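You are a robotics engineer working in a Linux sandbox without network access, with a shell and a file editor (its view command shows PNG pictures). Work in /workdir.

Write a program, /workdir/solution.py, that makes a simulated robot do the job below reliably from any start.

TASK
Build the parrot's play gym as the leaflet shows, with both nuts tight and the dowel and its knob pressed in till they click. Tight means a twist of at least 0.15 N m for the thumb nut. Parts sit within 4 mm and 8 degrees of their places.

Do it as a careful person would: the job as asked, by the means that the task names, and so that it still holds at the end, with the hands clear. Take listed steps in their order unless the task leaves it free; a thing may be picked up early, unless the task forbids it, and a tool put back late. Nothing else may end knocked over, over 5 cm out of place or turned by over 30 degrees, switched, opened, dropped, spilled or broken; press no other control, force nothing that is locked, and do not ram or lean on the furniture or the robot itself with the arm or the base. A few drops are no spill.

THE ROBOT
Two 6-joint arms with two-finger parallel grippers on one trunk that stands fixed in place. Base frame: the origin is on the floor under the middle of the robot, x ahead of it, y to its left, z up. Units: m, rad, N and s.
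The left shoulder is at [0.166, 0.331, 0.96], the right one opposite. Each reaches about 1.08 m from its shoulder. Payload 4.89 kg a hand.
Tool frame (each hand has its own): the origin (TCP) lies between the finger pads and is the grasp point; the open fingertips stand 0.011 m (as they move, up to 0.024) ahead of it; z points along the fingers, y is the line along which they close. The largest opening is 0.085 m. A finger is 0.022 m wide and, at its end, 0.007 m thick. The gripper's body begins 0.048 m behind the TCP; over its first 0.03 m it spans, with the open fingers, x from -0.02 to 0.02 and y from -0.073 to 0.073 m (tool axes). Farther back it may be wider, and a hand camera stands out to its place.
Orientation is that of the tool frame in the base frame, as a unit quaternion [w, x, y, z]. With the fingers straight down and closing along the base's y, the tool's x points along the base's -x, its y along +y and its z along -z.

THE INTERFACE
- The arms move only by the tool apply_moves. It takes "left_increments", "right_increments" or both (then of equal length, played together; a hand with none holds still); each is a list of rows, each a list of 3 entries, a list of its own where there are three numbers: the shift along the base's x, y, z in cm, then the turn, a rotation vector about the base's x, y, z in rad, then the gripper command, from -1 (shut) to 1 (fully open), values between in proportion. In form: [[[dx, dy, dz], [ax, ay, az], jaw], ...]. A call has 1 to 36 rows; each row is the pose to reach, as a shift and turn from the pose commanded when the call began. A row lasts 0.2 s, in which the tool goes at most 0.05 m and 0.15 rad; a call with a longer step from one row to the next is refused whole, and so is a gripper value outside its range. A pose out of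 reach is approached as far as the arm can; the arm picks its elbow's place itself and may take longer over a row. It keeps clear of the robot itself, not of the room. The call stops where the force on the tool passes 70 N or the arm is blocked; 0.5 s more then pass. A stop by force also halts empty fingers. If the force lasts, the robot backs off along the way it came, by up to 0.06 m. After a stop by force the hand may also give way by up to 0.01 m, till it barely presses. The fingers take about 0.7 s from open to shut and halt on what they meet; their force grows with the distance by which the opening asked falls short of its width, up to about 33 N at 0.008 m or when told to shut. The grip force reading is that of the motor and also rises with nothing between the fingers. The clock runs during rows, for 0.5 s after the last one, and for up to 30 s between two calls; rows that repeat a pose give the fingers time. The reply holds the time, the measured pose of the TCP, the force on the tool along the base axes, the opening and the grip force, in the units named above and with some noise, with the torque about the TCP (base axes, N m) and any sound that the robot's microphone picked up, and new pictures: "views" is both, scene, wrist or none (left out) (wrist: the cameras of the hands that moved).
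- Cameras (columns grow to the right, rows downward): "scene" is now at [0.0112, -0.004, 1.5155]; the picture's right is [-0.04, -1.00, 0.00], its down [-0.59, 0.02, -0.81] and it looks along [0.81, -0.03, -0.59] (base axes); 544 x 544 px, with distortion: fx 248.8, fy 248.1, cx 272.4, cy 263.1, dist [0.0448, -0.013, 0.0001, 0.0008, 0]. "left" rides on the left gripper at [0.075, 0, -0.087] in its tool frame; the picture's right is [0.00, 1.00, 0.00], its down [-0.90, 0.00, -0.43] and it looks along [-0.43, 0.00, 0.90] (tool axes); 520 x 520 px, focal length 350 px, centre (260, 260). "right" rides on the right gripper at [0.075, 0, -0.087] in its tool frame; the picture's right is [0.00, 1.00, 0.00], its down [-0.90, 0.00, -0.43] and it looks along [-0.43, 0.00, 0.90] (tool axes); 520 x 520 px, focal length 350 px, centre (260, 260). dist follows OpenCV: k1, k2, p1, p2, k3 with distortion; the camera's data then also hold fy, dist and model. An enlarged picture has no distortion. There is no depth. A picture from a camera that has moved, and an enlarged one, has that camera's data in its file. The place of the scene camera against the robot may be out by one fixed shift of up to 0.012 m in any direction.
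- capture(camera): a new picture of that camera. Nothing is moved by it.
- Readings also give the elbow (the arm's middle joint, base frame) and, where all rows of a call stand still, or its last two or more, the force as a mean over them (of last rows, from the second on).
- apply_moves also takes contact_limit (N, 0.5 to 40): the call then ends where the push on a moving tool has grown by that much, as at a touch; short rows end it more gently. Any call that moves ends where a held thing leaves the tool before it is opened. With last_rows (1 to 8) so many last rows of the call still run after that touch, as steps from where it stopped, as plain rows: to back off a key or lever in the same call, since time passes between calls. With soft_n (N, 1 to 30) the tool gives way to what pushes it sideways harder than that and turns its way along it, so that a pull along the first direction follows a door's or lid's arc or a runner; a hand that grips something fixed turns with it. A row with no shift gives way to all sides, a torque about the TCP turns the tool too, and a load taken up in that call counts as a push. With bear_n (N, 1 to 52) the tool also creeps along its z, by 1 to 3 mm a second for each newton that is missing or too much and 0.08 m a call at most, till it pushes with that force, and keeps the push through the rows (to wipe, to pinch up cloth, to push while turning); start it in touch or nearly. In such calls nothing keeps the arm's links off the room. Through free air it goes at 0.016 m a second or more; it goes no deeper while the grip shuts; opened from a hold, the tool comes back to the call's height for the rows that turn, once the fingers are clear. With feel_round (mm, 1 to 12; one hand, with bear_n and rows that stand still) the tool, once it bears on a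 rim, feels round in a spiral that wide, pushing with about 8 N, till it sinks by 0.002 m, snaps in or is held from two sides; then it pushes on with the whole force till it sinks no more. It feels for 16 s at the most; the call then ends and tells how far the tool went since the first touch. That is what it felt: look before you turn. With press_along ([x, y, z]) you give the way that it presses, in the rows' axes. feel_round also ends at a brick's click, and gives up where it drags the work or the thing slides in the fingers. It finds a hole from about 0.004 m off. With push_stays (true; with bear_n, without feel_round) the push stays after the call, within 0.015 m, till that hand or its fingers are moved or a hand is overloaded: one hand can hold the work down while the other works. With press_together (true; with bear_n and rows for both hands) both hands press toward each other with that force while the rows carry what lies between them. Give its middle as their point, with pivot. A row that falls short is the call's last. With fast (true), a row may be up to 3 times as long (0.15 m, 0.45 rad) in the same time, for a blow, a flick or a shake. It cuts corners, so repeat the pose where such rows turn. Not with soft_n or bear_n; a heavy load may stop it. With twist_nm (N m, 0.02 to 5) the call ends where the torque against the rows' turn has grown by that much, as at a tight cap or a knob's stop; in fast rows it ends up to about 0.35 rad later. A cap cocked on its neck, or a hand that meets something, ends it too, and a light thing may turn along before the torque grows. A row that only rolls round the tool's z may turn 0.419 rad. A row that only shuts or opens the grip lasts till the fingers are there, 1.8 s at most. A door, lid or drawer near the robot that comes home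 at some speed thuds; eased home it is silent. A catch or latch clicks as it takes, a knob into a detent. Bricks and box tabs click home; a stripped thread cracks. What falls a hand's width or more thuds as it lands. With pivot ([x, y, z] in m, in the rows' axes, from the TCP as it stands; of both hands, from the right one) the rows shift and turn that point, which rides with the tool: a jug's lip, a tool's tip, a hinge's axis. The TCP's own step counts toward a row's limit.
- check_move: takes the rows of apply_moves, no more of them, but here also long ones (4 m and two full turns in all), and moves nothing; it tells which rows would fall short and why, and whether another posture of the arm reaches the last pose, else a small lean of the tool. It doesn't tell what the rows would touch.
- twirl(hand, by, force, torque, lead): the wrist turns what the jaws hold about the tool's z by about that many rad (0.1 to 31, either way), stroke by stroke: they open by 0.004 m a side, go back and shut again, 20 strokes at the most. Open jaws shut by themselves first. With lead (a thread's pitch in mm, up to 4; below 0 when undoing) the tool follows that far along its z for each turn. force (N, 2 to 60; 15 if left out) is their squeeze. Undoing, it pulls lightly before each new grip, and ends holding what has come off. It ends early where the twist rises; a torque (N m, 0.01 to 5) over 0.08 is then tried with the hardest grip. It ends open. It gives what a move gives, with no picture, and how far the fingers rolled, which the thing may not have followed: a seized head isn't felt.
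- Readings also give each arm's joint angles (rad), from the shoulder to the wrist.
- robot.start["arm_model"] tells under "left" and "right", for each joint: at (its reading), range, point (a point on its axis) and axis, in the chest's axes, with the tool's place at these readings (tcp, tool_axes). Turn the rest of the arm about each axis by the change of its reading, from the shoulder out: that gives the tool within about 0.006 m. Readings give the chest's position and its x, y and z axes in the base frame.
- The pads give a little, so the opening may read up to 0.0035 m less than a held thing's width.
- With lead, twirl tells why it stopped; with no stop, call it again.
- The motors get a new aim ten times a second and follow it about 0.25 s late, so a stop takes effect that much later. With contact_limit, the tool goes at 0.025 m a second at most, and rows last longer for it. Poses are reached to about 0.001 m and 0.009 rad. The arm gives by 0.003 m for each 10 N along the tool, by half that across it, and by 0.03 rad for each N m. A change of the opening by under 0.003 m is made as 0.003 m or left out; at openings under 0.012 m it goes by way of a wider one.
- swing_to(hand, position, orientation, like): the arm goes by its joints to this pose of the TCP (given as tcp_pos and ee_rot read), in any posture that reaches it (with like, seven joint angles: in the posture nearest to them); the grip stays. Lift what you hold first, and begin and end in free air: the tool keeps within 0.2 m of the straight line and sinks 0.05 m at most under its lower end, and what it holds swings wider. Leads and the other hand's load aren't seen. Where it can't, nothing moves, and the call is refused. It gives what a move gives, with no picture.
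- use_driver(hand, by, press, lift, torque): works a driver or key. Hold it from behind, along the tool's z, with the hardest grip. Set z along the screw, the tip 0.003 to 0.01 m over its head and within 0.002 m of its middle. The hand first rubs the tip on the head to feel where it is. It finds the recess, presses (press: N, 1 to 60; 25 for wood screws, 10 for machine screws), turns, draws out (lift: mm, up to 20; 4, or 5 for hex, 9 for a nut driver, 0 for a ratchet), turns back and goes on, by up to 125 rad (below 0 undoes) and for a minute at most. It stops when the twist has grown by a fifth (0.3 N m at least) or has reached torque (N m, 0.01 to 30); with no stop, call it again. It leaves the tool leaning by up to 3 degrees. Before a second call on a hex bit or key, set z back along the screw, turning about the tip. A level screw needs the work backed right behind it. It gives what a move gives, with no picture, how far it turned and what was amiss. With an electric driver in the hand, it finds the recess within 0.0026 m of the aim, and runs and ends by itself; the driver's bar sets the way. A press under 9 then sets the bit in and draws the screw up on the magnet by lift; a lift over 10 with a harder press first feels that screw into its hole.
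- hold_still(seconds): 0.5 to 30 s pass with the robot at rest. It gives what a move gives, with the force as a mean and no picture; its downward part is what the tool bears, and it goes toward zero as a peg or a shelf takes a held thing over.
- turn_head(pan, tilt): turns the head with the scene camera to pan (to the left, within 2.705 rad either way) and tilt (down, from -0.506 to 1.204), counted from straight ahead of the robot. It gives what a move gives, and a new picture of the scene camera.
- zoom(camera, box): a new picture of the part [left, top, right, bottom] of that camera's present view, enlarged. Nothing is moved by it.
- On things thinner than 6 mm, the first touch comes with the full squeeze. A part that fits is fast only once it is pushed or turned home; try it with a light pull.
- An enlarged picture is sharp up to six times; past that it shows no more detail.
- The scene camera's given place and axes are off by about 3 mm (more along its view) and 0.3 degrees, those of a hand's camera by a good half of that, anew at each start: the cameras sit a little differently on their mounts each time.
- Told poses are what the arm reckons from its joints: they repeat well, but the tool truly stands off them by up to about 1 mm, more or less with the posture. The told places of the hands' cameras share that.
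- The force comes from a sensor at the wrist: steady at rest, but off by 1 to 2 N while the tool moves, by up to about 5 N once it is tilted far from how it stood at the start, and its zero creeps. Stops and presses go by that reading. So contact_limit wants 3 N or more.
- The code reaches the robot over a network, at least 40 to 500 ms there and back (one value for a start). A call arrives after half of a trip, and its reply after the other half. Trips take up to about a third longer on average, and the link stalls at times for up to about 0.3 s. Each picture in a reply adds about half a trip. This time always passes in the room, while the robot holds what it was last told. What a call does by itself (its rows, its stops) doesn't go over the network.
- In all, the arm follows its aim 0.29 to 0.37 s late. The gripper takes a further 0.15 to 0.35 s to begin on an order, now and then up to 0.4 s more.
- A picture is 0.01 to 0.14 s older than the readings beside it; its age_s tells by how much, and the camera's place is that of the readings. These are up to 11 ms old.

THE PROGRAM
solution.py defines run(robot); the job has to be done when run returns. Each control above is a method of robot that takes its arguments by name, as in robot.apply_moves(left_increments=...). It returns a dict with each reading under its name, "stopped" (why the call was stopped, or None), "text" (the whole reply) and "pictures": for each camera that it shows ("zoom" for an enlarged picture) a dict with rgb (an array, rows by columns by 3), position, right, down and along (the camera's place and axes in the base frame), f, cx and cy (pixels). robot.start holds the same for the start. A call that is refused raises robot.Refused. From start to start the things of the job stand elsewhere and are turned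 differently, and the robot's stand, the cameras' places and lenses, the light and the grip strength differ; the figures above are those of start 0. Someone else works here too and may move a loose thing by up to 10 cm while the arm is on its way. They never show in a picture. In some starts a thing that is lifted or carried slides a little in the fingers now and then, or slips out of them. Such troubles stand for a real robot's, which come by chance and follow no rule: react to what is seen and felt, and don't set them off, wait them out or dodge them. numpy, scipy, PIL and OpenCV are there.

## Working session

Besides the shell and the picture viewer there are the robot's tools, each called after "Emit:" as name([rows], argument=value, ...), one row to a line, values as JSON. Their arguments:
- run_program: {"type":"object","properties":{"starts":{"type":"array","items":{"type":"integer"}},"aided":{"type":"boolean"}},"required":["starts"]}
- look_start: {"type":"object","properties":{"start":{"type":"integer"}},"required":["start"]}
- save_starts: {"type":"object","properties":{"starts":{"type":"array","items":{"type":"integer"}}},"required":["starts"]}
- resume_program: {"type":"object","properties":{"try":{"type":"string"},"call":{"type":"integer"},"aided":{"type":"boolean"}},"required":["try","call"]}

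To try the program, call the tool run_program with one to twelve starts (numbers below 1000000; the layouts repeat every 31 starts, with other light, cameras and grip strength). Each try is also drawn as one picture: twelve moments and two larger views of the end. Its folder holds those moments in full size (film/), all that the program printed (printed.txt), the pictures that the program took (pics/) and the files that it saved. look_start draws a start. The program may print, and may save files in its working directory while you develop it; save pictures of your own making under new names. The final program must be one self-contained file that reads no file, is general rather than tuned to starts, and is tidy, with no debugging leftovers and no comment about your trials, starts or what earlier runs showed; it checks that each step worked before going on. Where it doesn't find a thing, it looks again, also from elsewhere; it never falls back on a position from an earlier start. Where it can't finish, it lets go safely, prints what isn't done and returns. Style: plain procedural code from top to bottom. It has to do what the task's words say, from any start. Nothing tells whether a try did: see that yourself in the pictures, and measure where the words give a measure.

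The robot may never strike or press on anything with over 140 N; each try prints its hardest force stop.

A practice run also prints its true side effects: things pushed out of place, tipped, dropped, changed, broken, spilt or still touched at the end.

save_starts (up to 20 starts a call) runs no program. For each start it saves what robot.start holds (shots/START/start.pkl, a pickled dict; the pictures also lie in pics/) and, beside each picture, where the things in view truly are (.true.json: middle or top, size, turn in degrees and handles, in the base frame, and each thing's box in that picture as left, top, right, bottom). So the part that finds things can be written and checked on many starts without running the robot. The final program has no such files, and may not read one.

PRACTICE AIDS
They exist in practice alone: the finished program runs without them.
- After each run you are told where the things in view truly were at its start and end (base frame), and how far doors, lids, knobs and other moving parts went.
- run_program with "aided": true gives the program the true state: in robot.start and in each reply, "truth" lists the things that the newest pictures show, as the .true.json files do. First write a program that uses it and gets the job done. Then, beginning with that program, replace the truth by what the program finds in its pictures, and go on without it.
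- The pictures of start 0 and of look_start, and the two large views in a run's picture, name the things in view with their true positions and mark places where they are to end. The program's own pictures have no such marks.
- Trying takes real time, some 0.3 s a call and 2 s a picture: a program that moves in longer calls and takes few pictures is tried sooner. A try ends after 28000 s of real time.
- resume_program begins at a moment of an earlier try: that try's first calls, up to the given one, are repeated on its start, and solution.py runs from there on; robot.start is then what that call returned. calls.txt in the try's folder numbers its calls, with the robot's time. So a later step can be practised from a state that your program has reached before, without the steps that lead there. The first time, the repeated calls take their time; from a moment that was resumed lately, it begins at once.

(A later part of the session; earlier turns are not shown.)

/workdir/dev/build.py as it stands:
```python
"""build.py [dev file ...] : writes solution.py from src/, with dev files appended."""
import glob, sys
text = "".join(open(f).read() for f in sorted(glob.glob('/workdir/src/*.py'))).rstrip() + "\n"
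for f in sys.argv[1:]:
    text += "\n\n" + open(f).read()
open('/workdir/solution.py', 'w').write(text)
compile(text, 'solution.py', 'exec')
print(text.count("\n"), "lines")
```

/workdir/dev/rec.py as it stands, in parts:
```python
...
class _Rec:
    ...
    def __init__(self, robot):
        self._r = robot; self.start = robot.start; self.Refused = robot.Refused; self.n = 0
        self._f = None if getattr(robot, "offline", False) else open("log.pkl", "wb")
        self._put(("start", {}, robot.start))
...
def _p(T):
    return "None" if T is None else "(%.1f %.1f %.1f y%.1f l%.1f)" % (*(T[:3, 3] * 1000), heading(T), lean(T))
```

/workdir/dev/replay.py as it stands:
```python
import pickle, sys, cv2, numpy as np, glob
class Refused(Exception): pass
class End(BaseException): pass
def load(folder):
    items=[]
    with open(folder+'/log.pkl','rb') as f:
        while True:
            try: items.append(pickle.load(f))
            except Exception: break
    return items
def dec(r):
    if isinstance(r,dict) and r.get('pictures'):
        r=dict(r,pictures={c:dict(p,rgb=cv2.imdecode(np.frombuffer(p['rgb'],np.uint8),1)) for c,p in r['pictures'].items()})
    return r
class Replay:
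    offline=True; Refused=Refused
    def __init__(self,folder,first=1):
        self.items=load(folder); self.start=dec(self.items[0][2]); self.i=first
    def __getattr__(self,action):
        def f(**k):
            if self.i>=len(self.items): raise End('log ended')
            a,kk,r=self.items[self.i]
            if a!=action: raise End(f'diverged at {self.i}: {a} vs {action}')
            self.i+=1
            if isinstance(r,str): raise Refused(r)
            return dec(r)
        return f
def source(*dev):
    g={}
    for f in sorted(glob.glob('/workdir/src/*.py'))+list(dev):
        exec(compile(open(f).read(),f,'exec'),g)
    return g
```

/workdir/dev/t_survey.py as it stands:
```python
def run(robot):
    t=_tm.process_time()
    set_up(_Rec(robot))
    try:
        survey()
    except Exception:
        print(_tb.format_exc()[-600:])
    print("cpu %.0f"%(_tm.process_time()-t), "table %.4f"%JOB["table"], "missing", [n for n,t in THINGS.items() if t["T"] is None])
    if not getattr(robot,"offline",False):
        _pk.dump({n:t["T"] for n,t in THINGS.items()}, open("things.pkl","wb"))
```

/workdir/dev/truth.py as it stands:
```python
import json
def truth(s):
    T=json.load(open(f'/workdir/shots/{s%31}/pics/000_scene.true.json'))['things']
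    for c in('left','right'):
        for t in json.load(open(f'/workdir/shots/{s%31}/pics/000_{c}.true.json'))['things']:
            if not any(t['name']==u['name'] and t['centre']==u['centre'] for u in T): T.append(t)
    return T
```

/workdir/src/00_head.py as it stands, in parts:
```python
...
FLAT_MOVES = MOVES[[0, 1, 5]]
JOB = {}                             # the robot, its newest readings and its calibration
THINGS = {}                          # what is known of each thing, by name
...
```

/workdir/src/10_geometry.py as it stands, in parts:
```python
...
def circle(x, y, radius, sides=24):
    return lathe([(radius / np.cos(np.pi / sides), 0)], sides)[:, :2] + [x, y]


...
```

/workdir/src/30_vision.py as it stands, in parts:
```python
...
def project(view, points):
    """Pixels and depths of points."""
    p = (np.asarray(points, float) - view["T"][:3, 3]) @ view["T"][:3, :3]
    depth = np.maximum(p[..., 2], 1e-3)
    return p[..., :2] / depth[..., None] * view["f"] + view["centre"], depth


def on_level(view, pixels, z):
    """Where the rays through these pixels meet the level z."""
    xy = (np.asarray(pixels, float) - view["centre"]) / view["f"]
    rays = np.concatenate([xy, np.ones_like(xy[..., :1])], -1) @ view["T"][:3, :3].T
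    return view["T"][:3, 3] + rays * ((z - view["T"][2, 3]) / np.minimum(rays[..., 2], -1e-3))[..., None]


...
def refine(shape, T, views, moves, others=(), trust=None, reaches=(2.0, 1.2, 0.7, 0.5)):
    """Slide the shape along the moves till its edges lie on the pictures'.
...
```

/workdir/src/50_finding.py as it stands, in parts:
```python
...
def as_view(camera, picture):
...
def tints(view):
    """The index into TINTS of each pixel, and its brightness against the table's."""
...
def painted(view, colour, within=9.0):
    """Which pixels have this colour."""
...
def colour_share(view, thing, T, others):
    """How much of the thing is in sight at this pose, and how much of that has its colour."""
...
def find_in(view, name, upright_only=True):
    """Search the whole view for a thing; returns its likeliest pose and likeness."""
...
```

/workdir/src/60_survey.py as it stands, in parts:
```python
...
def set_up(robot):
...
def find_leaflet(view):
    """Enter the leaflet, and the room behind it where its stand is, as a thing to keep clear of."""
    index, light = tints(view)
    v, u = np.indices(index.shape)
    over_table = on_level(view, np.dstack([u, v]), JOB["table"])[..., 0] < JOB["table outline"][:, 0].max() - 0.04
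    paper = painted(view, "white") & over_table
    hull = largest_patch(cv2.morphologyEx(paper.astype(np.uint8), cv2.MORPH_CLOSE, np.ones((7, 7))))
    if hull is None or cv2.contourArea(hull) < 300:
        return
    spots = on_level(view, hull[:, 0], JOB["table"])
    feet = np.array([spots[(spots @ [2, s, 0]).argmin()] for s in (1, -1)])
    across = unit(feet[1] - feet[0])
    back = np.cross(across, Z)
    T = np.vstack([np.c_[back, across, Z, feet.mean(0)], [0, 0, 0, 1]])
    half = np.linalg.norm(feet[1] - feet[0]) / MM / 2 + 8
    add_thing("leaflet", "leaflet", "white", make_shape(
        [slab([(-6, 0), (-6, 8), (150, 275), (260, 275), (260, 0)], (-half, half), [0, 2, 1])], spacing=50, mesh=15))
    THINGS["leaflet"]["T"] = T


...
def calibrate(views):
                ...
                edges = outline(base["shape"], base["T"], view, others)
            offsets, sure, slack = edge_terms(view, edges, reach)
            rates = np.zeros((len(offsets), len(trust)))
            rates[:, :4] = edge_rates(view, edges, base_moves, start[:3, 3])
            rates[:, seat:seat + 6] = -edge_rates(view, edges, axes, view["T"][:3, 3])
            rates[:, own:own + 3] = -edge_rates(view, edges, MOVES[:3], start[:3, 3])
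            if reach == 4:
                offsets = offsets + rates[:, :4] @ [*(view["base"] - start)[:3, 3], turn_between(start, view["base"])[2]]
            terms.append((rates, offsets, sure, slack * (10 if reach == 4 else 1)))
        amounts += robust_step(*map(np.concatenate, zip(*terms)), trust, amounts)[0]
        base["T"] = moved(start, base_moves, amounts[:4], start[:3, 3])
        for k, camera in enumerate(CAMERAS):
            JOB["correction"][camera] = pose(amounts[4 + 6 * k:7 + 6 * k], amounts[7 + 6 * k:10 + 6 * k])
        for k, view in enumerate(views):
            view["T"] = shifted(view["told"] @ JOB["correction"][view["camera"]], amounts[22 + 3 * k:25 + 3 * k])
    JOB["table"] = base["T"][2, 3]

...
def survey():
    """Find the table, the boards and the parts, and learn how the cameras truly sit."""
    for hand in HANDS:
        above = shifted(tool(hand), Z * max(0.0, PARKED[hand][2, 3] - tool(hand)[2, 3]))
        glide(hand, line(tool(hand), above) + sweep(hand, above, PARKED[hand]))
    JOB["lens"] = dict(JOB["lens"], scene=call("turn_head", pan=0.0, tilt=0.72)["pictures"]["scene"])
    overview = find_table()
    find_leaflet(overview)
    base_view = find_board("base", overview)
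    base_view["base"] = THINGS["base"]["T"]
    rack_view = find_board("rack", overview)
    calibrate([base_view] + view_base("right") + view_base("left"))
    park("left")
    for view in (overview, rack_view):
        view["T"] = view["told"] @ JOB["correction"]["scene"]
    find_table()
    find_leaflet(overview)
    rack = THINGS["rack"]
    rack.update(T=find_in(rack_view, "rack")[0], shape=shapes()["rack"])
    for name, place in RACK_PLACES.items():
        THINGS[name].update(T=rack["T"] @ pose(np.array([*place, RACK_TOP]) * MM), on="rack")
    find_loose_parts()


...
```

```bash
cd /workdir && cat > dev/ev_survey.py <<'E'
import sys; sys.path.insert(0,'dev')
from replay import *
from truth import truth
g=source('dev/rec.py','dev/t_survey.py')
NM={'play gym base':'base','perch post':'post','long perch':'perch','ladder side':'side','feed cup':'cup','thumb nut':'nut','blue chew block':'blue block','red chew block':'red block','purple chew block':'purple hexagon','orange chew wheel':'orange wheel','yellow chew wheel':'yellow wheel','parts board':'rack'}
def draw(g,view):
    im=view['rgb'][...,::-1].copy()
    for n,t in g['THINGS'].items():
        if t['T'] is None: continue
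        e=g['outline'](t['shape'],t['T'],view,g['solids']([n]))
        for p in e['pixels']: cv2.circle(im,tuple(np.round(p*16).astype(int)),12 if n!='leaflet' else 40,(255,0,255),-1,cv2.LINE_AA,4)
    return im
if __name__=='__main__':
  for folder in sys.argv[1:]:
    views=[]; scores={}
    look0=g.setdefault('look0',g['look']); fi0=g.setdefault('fi0',g['find_in'])
    def look(*a,**k):
        v=look0(*a,**k); views.append(v); return v
    def fi(view,name,*a,**k):
        r=fi0(view,name,*a,**k); scores.setdefault(name,[]).append(round(float(r[1]),2)); return r
    g['look']=look; g['find_in']=fi
    try: g['run'](Replay(folder))
    except End as e: print(e)
    TH=g['THINGS']; s=int(folder.split('start')[1].strip('/')); out=[]
    for t in truth(s):
        k=NM.get(t['name'],t['name'])
        c=[(np.linalg.norm((g['apply'](u['T'],u['shape']['middle'])-t['centre'])[:2])*1000,n) for n,u in TH.items() if u['T'] is not None and (n==k or u['kind']==k or (k not in TH and k not in g['KINDS'] and u['kind'] in k))]
        if c and min(c)[0]>1.5 or not c: out.append((t['name'],round(min(c)[0],1) if c else None))
    print(folder,'errors',out); print({n:v for n,v in scores.items() if max(v)<0.75 or sorted(v)[-1:]==[0]})
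    for c,C in g['JOB']['correction'].items(): print(c,(C[:3,3]*1000).round(1),np.degrees(g['turn_between'](np.eye(4),C)).round(2),end='; ')
    print()
    ims=[cv2.resize(draw(g,v),(400,400),interpolation=cv2.INTER_AREA) for v in views]
    while len(ims)%4: ims.append(ims[0]*0)
    cv2.imwrite('dev/a.png',np.vstack([np.hstack(ims[i:i+4]) for i in range(0,len(ims),4)]))
E
python dev/ev_survey.py runs/009_start0
```

```text
Traceback (most recent call last):
  File "/workdir/dev/ev_survey.py", line 22, in <module>
    try: g['run'](Replay(folder))
                  ~~~~~~^^^^^^^^
  File "/workdir/dev/replay.py", line 18, in __init__
    self.items=load(folder); self.start=dec(self.items[0][2]); self.i=first
               ~~~~^^^^^^^^
  File "/workdir/dev/replay.py", line 6, in load
    with open(folder+'/log.pkl','rb') as f:
         ~~~~^^^^^^^^^^^^^^^^^^^^^^^^
FileNotFoundError: [Errno 2] No such file or directory: 'runs/009_start0/log.pkl'
```

View /workdir/dev/a.png

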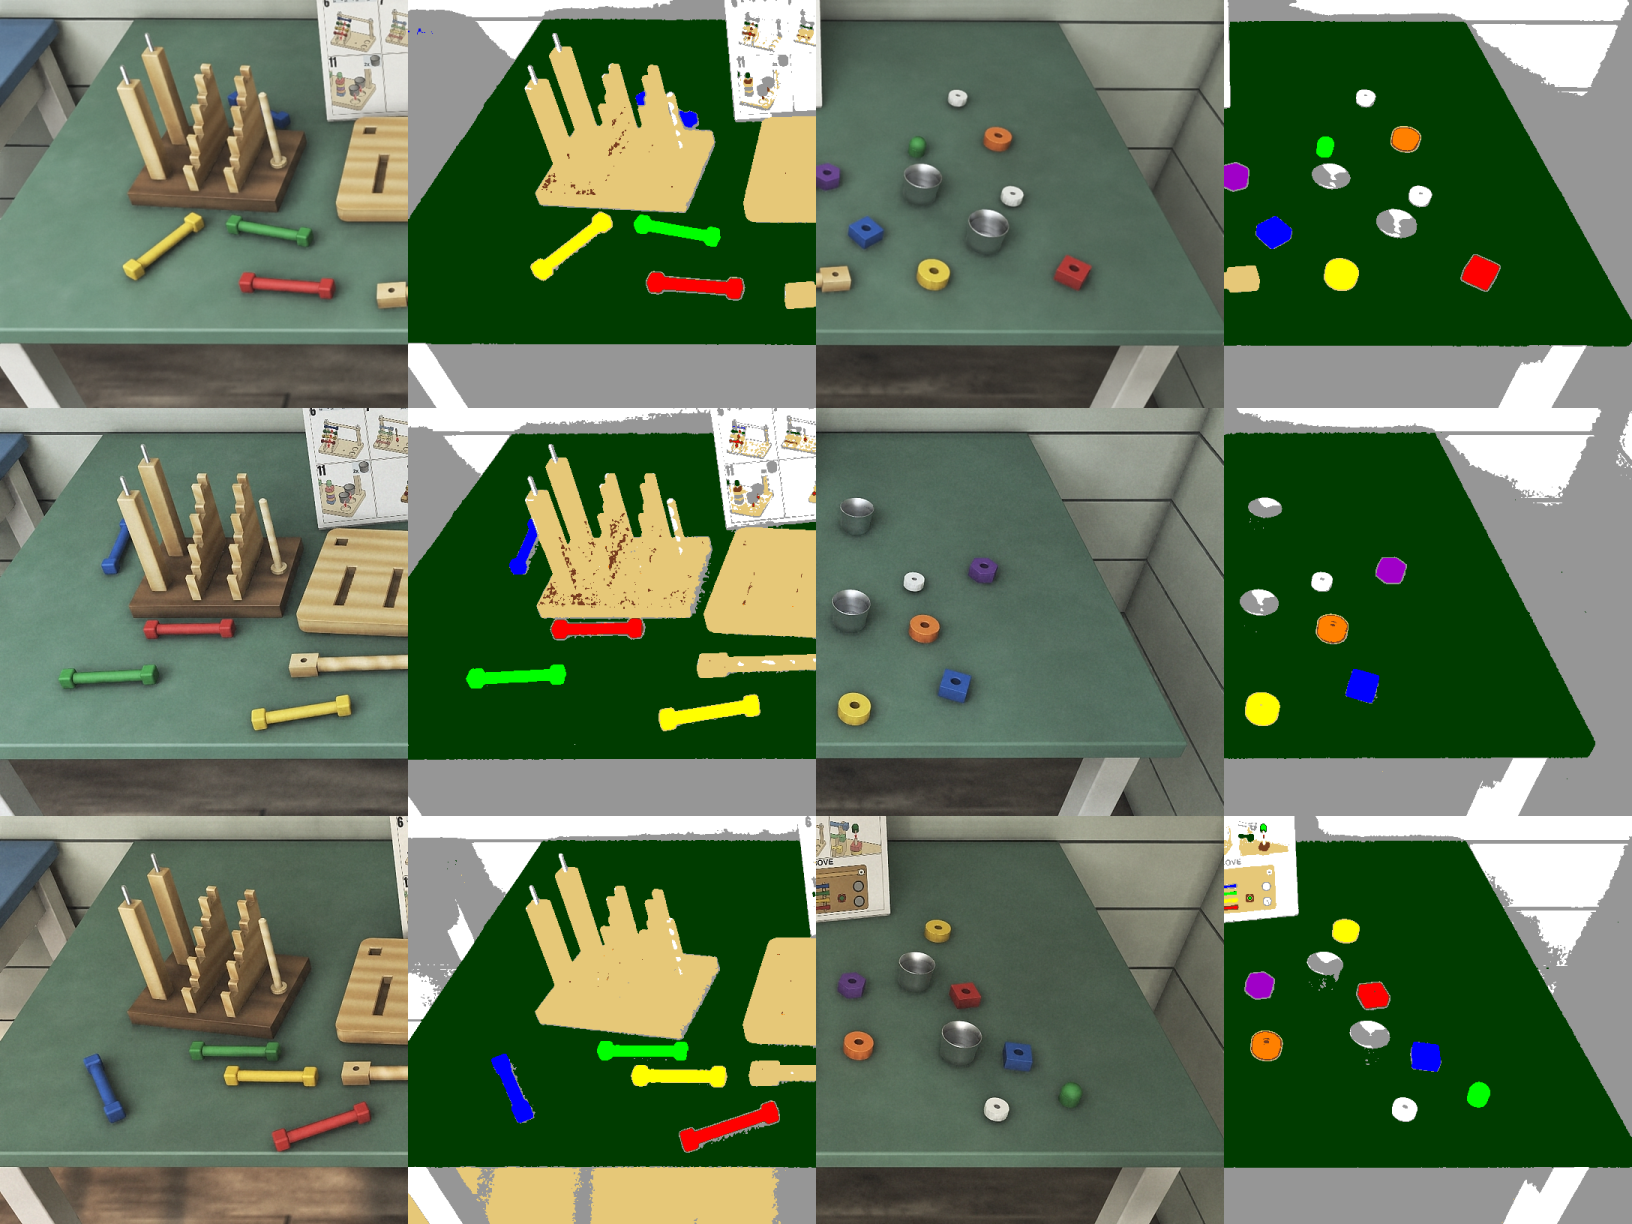

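```bash
cd /workdir && ls -la runs/009_start0 runs/007_start1; find / -name "log.pkl" 2>/dev/null | head; cat runs/009_start0/printed.txt
```

```text
runs/007_start1:
total 37604
drwxr-xr-x  4 agent agent     4096 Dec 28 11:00 .
drwxr-xr-x 19 agent agent     4096 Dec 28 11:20 ..
-rw-r--r--  1 agent agent     1966 Jan  1  1970 calls.txt
drwxr-xr-x  2 agent agent     4096 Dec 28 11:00 film
-rw-r--r--  1 agent agent  1128867 Jan  1  1970 film.png
-rw-r--r--  1 agent agent 37340238 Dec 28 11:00 geo1.pkl
drwxr-xr-x  2 agent agent     4096 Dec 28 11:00 pics
-rw-r--r--  1 agent agent     1993 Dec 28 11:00 printed.txt
-rw-r--r--  1 agent agent     6330 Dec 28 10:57 solution.py

runs/009_start0:
total 1120
drwxr-xr-x  4 agent agent    4096 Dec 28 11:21 .
drwxr-xr-x 19 agent agent    4096 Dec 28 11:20 ..
-rw-r--r--  1 agent agent     519 Jan  1  1970 calls.txt
drwxr-xr-x  2 agent agent    4096 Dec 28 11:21 film
-rw-r--r--  1 agent agent 1063409 Jan  1  1970 film.png
drwxr-xr-x  2 agent agent    4096 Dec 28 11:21 pics
-rw-r--r--  1 agent agent      68 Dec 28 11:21 printed.txt
-rw-r--r--  1 agent agent   56639 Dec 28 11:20 solution.py
cpu 20 table 0.7403 missing ['red rung', 'green rung', 'blue rung']
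```

```bash
cd /workdir && sed -i 's/getattr(robot, "offline", False) else/type(robot).__name__ == "Replay" else/' dev/rec.py && sed -i 's/if not getattr(robot,"offline",False):/if type(robot).__name__ != "Replay":/' dev/t_survey.py && python dev/build.py dev/rec.py dev/t_survey.py
```

```text
1173 lines
```

Emit:
run_program(starts=[0])

```text
start 0: the program ran to its end; ended at 69 s after 28 calls; force stops 0; side effects: none; picture: runs/010_start0/film.png
truly, at the start (base frame, m): play gym base middle [0.889, 0.073, 0.752], turned -90.0 degrees; perch post middle [0.86, 0.479, 0.841], turned -94.0 degrees; perch post middle [0.934, 0.474, 0.841], turned -94.0 degrees; long perch middle [0.67, 0.01, 0.749], turned -84.0 degrees; ladder side middle [0.891, 0.421, 0.814], turned -94.0 degrees; ladder side middle [0.887, 0.367, 0.814], turned -94.0 degrees; red rung middle [0.671, 0.272, 0.749], turned -95.0 degrees; yellow rung middle [0.738, 0.44, 0.749], turned -31.0 degrees; green rung middle [0.765, 0.314, 0.749], turned -103.0 degrees; blue rung middle [1.026, 0.389, 0.749], turned -122.0 degrees; blue chew block middle [0.764, -0.171, 0.749], turned 35.0 degrees; orange chew wheel middle [0.96, -0.388, 0.748], turned -40.0 degrees; purple chew block middle [0.873, -0.13, 0.749], turned -68.0 degrees; yellow chew wheel middle [0.692, -0.246, 0.748], turned -127.0 degrees; red chew block middle [0.694, -0.418, 0.749], turned -127.0 degrees; feed cup middle [0.845, -0.255, 0.758], turned 152.0 degrees
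truly, at the end (base frame, m): play gym base middle [0.889, 0.073, 0.752], turned -90.0 degrees; perch post middle [0.86, 0.479, 0.841], turned -94.0 degrees; perch post middle [0.934, 0.474, 0.841], turned -94.0 degrees; long perch middle [0.67, 0.01, 0.749], turned -84.0 degrees; ladder side middle [0.891, 0.421, 0.814], turned -94.0 degrees; ladder side middle [0.887, 0.367, 0.814], turned -94.0 degrees; red rung middle [0.671, 0.272, 0.749], turned -95.0 degrees; yellow rung middle [0.738, 0.44, 0.749], turned -31.0 degrees; green rung middle [0.765, 0.314, 0.749], turned -103.0 degrees; blue rung middle [1.026, 0.389, 0.749], turned -122.0 degrees; blue chew block middle [0.764, -0.171, 0.749], turned 35.0 degrees; orange chew wheel middle [0.96, -0.388, 0.748], turned -40.0 degrees; purple chew block middle [0.873, -0.13, 0.749], turned -68.0 degrees; yellow chew wheel middle [0.692, -0.246, 0.748], turned -127.0 degrees; red chew block middle [0.694, -0.418, 0.749], turned -127.0 degrees; feed cup middle [0.845, -0.255, 0.758], turned 152.0 degrees
cpu 21 table 0.7404 missing ['red rung', 'blue rung']
```

```bash
cd /workdir && python dev/ev_survey.py runs/010_start0
```

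```text
cpu 28 table 0.7404 missing ['red rung', 'blue rung']
runs/010_start0 errors [('perch post', np.float64(321.7)), ('perch post', np.float64(361.3)), ('long perch', np.float64(6.1)), ('ladder side', np.float64(250.7)), ('ladder side', np.float64(228.9)), ('red rung', None), ('yellow rung', np.float64(4.4)), ('green rung', np.float64(5.2)), ('blue rung', None), ('blue chew block', np.float64(5.8)), ('orange chew wheel', np.float64(2.4)), ('purple chew block', np.float64(3.0)), ('yellow chew wheel', np.float64(6.5)), ('red chew block', np.float64(6.5)), ('feed cup', np.float64(4.4))]
{'base': [0.65, 0.68], 'red rung': [0.1, 0.0, 0.0], 'blue rung': [0.15, 0.18, 0.0], 'back cup': [0.71, 0.2, 0.32], 'front cup': [0.53, 0.2, 0.32]}
left [ 0.2 -0.5  3.4] [ 0.03 -0.14 -0.07]; right [-2.   0.1 -1. ] [-0.07 -0.12  0.27]; scene [ 0.6 26.8 -7.3] [ 0.63  0.37 -0.11]; 
```

View /workdir/dev/a.png

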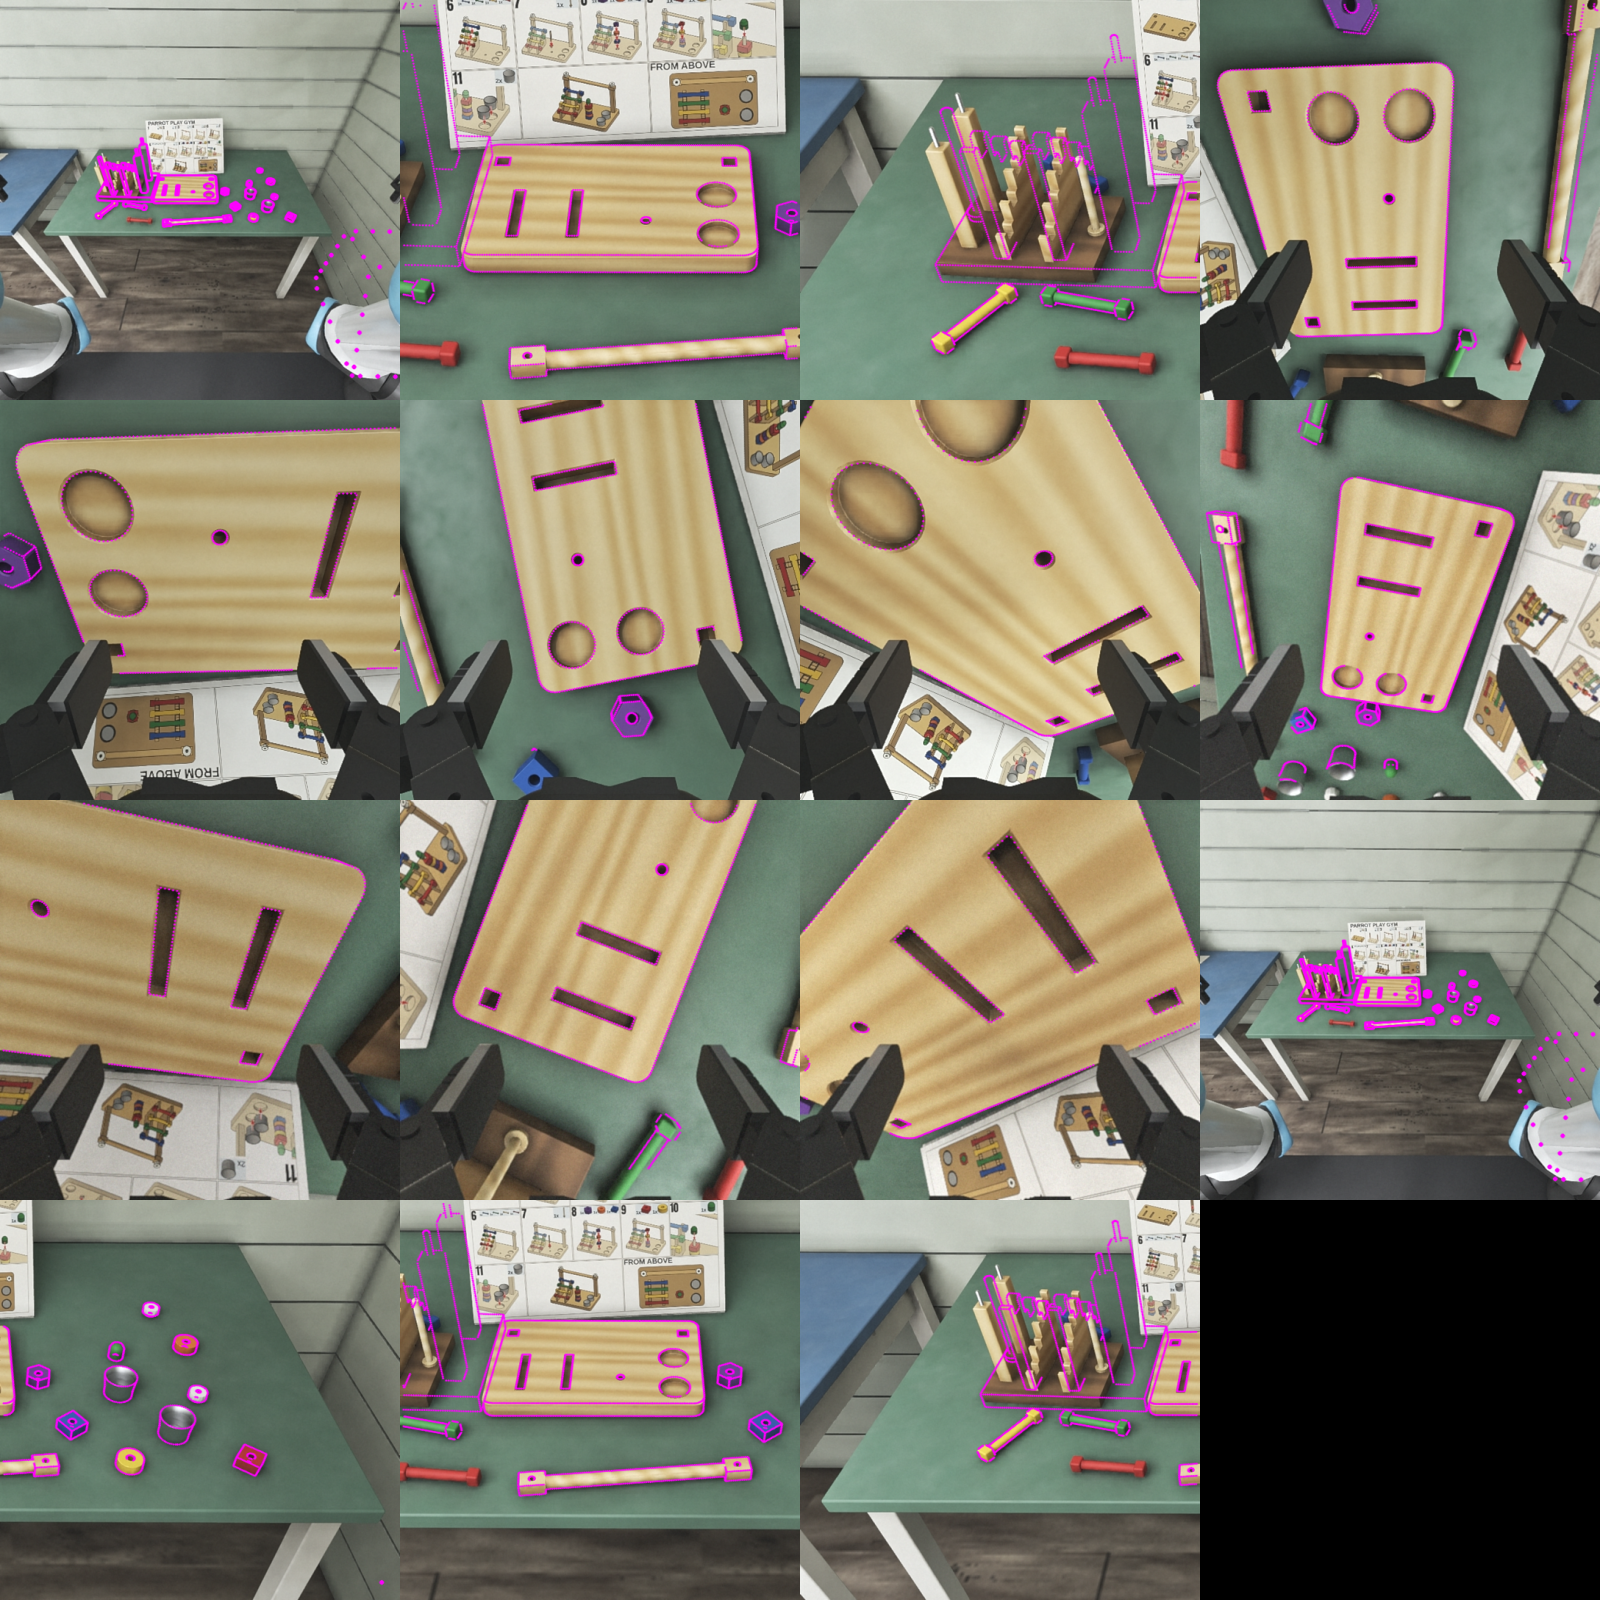

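```bash
cd /workdir && python - <<'E'
s=open('src/60_survey.py').read()
s=s.replace('''    index, light = tints(view)
    v, u = np.indices(index.shape)
    over_table = on_level(view, np.dstack([u, v]), JOB["table"])[..., 0] < JOB["table outline"][:, 0].max() - 0.04
    paper = painted(view, "white") & over_table
''','''    corners = project(view, np.c_[JOB["table outline"], np.full(len(JOB["table outline"]), JOB["table"])])[0]
    over_table = cv2.fillConvexPoly(np.zeros(view["rgb"].shape[:2], np.uint8), corners.astype(np.int32), 1)
    paper = painted(view, "white") & (cv2.erode(over_table, np.ones((11, 11))) > 0)
''')
s=s.replace('''terms.append((rates, offsets, sure, slack''','''terms.append((rates, offsets, sure * (0.02 if view["camera"] == "scene" else 0.2), slack''')
s=s.replace('''    rack = THINGS["rack"]
    rack.update(T=find_in''','''    rack = THINGS["rack"]
    rack["T"] = None
    rack.update(T=find_in''')
open('src/60_survey.py','w').write(s)
E
cat > dev/d1.py <<'E'
import sys; sys.path.insert(0,'dev')
from replay import *
from ev_survey import draw
g=source('dev/rec.py','dev/t_survey.py')
globals().update(g)
it=load('runs/010_start0')
class R: start=dec(it[0][2])
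set_up(R)
JOB["table outline"]=np.array([(0.58,-0.6),(1.33,-0.6),(1.33,0.7),(0.58,0.7)],np.float32)
v=as_view('scene',dec(it[-1][2])['pictures']['zoom'])
s0=g['search']
def s1(*a,**k):
    r=s0(*a,**k); print('search',[_p(T) for T in r]); return r
g['search']=s1
l0=g['likeness']
def l1(name,T,view,*a):
    r=l0(name,T,view,*a); print('  lik',_p(T),_p(r[0]),r[1],refine(THINGS[name]['shape'],r[0],[view],FLAT_MOVES)[1:],colour_share(view,THINGS[name],r[0],[])); return r
g['likeness']=l1
for n in('red rung','green rung','yellow rung'):
    THINGS[n]['T']=find_in(v,n)[0]
cv2.imwrite('dev/a.png',cv2.resize(draw(g,v)[250:500,200:],None,fx=3,fy=3))
E
python dev/d1.py
```

```text
search ['(688.1 282.5 749.5 y174.2 l0.0)', '(688.1 282.5 749.5 y178.8 l0.0)', '(688.1 282.5 749.5 y0.0 l0.0)']
  lik (688.0 281.5 749.5 y174.4 l0.0) (688.1 281.5 749.5 y174.4 l0.0) 1.0 (np.float64(1.0), 172) (np.float64(1.0), np.float64(0.9653679653679653))
  lik (688.0 281.5 749.5 y174.4 l0.0) (688.1 281.5 749.5 y174.4 l0.0) 1.0 (np.float64(1.0), 172) (np.float64(1.0), np.float64(0.9653679653679653))
  lik (688.0 281.5 749.5 y-5.6 l0.0) (688.1 281.5 749.5 y-5.6 l0.0) 1.0 (np.float64(1.0), 172) (np.float64(1.0), np.float64(0.9653679653679653))
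search ['(782.0 323.9 749.5 y169.6 l0.0)', '(782.0 323.9 749.5 y165.0 l0.0)', '(782.0 326.2 749.5 y160.4 l0.0)']
  lik (782.3 323.9 749.5 y167.3 l0.0) (782.2 323.9 749.5 y167.4 l0.0) 0.7176470588235294 (np.float64(0.711764705882353), 170) (np.float64(1.0), np.float64(0.9653679653679653))
  lik (782.3 324.0 749.5 y167.3 l0.0) (782.2 323.9 749.5 y167.4 l0.0) 0.711764705882353 (np.float64(0.7176470588235294), 170) (np.float64(1.0), np.float64(0.9653679653679653))
  lik (782.4 324.1 749.5 y167.3 l0.0) (782.2 323.9 749.5 y167.4 l0.0) 0.711764705882353 (np.float64(0.711764705882353), 170) (np.float64(1.0), np.float64(0.9653679653679653))
search ['(755.9 452.4 749.5 y59.6 l0.0)', '(755.9 452.4 749.5 y55.0 l0.0)', '(758.2 452.4 749.5 y64.2 l0.0)']
  lik (757.0 452.3 749.5 y59.1 l0.0) (757.0 452.3 749.5 y59.1 l0.0) 0.9476744186046512 (np.float64(0.936046511627907), 172) (np.float64(1.0), np.float64(0.961038961038961))
  lik (757.0 452.3 749.5 y59.1 l0.0) (757.0 452.3 749.5 y59.1 l0.0) 0.9418604651162791 (np.float64(0.9476744186046512), 172) (np.float64(1.0), np.float64(0.961038961038961))
  lik (757.1 452.2 749.5 y59.1 l0.0) (757.0 452.3 749.5 y59.1 l0.0) 0.936046511627907 (np.float64(0.936046511627907), 172) (np.float64(1.0), np.float64(0.961038961038961))
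```

```bash
cd /workdir && python dev/build.py dev/rec.py dev/t_survey.py; sed -i 's/out.append((t\[.name.\],round(min(c)\[0\],1) if c else None))/out.append((t["name"],float(round(min(c)[0],1)) if c else None))/' dev/ev_survey.py; python dev/ev_survey.py runs/010_start0
```

```text
1173 lines
cpu 21 table 0.7404 missing ['blue rung']
runs/010_start0 errors [('perch post', 2.4), ('ladder side', 1.5), ('blue rung', None), ('blue chew block', 1.7), ('orange chew wheel', 2.2), ('red chew block', 2.0), ('feed cup', 2.0)]
{'blue rung': [0.26, 0.2, 0.0], 'front cup': [0.62, 0.0, 0.01]}
left [ 0.2 -0.5  3.3] [ 0.04 -0.14 -0.08]; right [-2.1  0.2 -1. ] [-0.06 -0.09  0.26]; scene [ 5.8  7.8 -4. ] [-0.22  0.11 -0.03]; 
```

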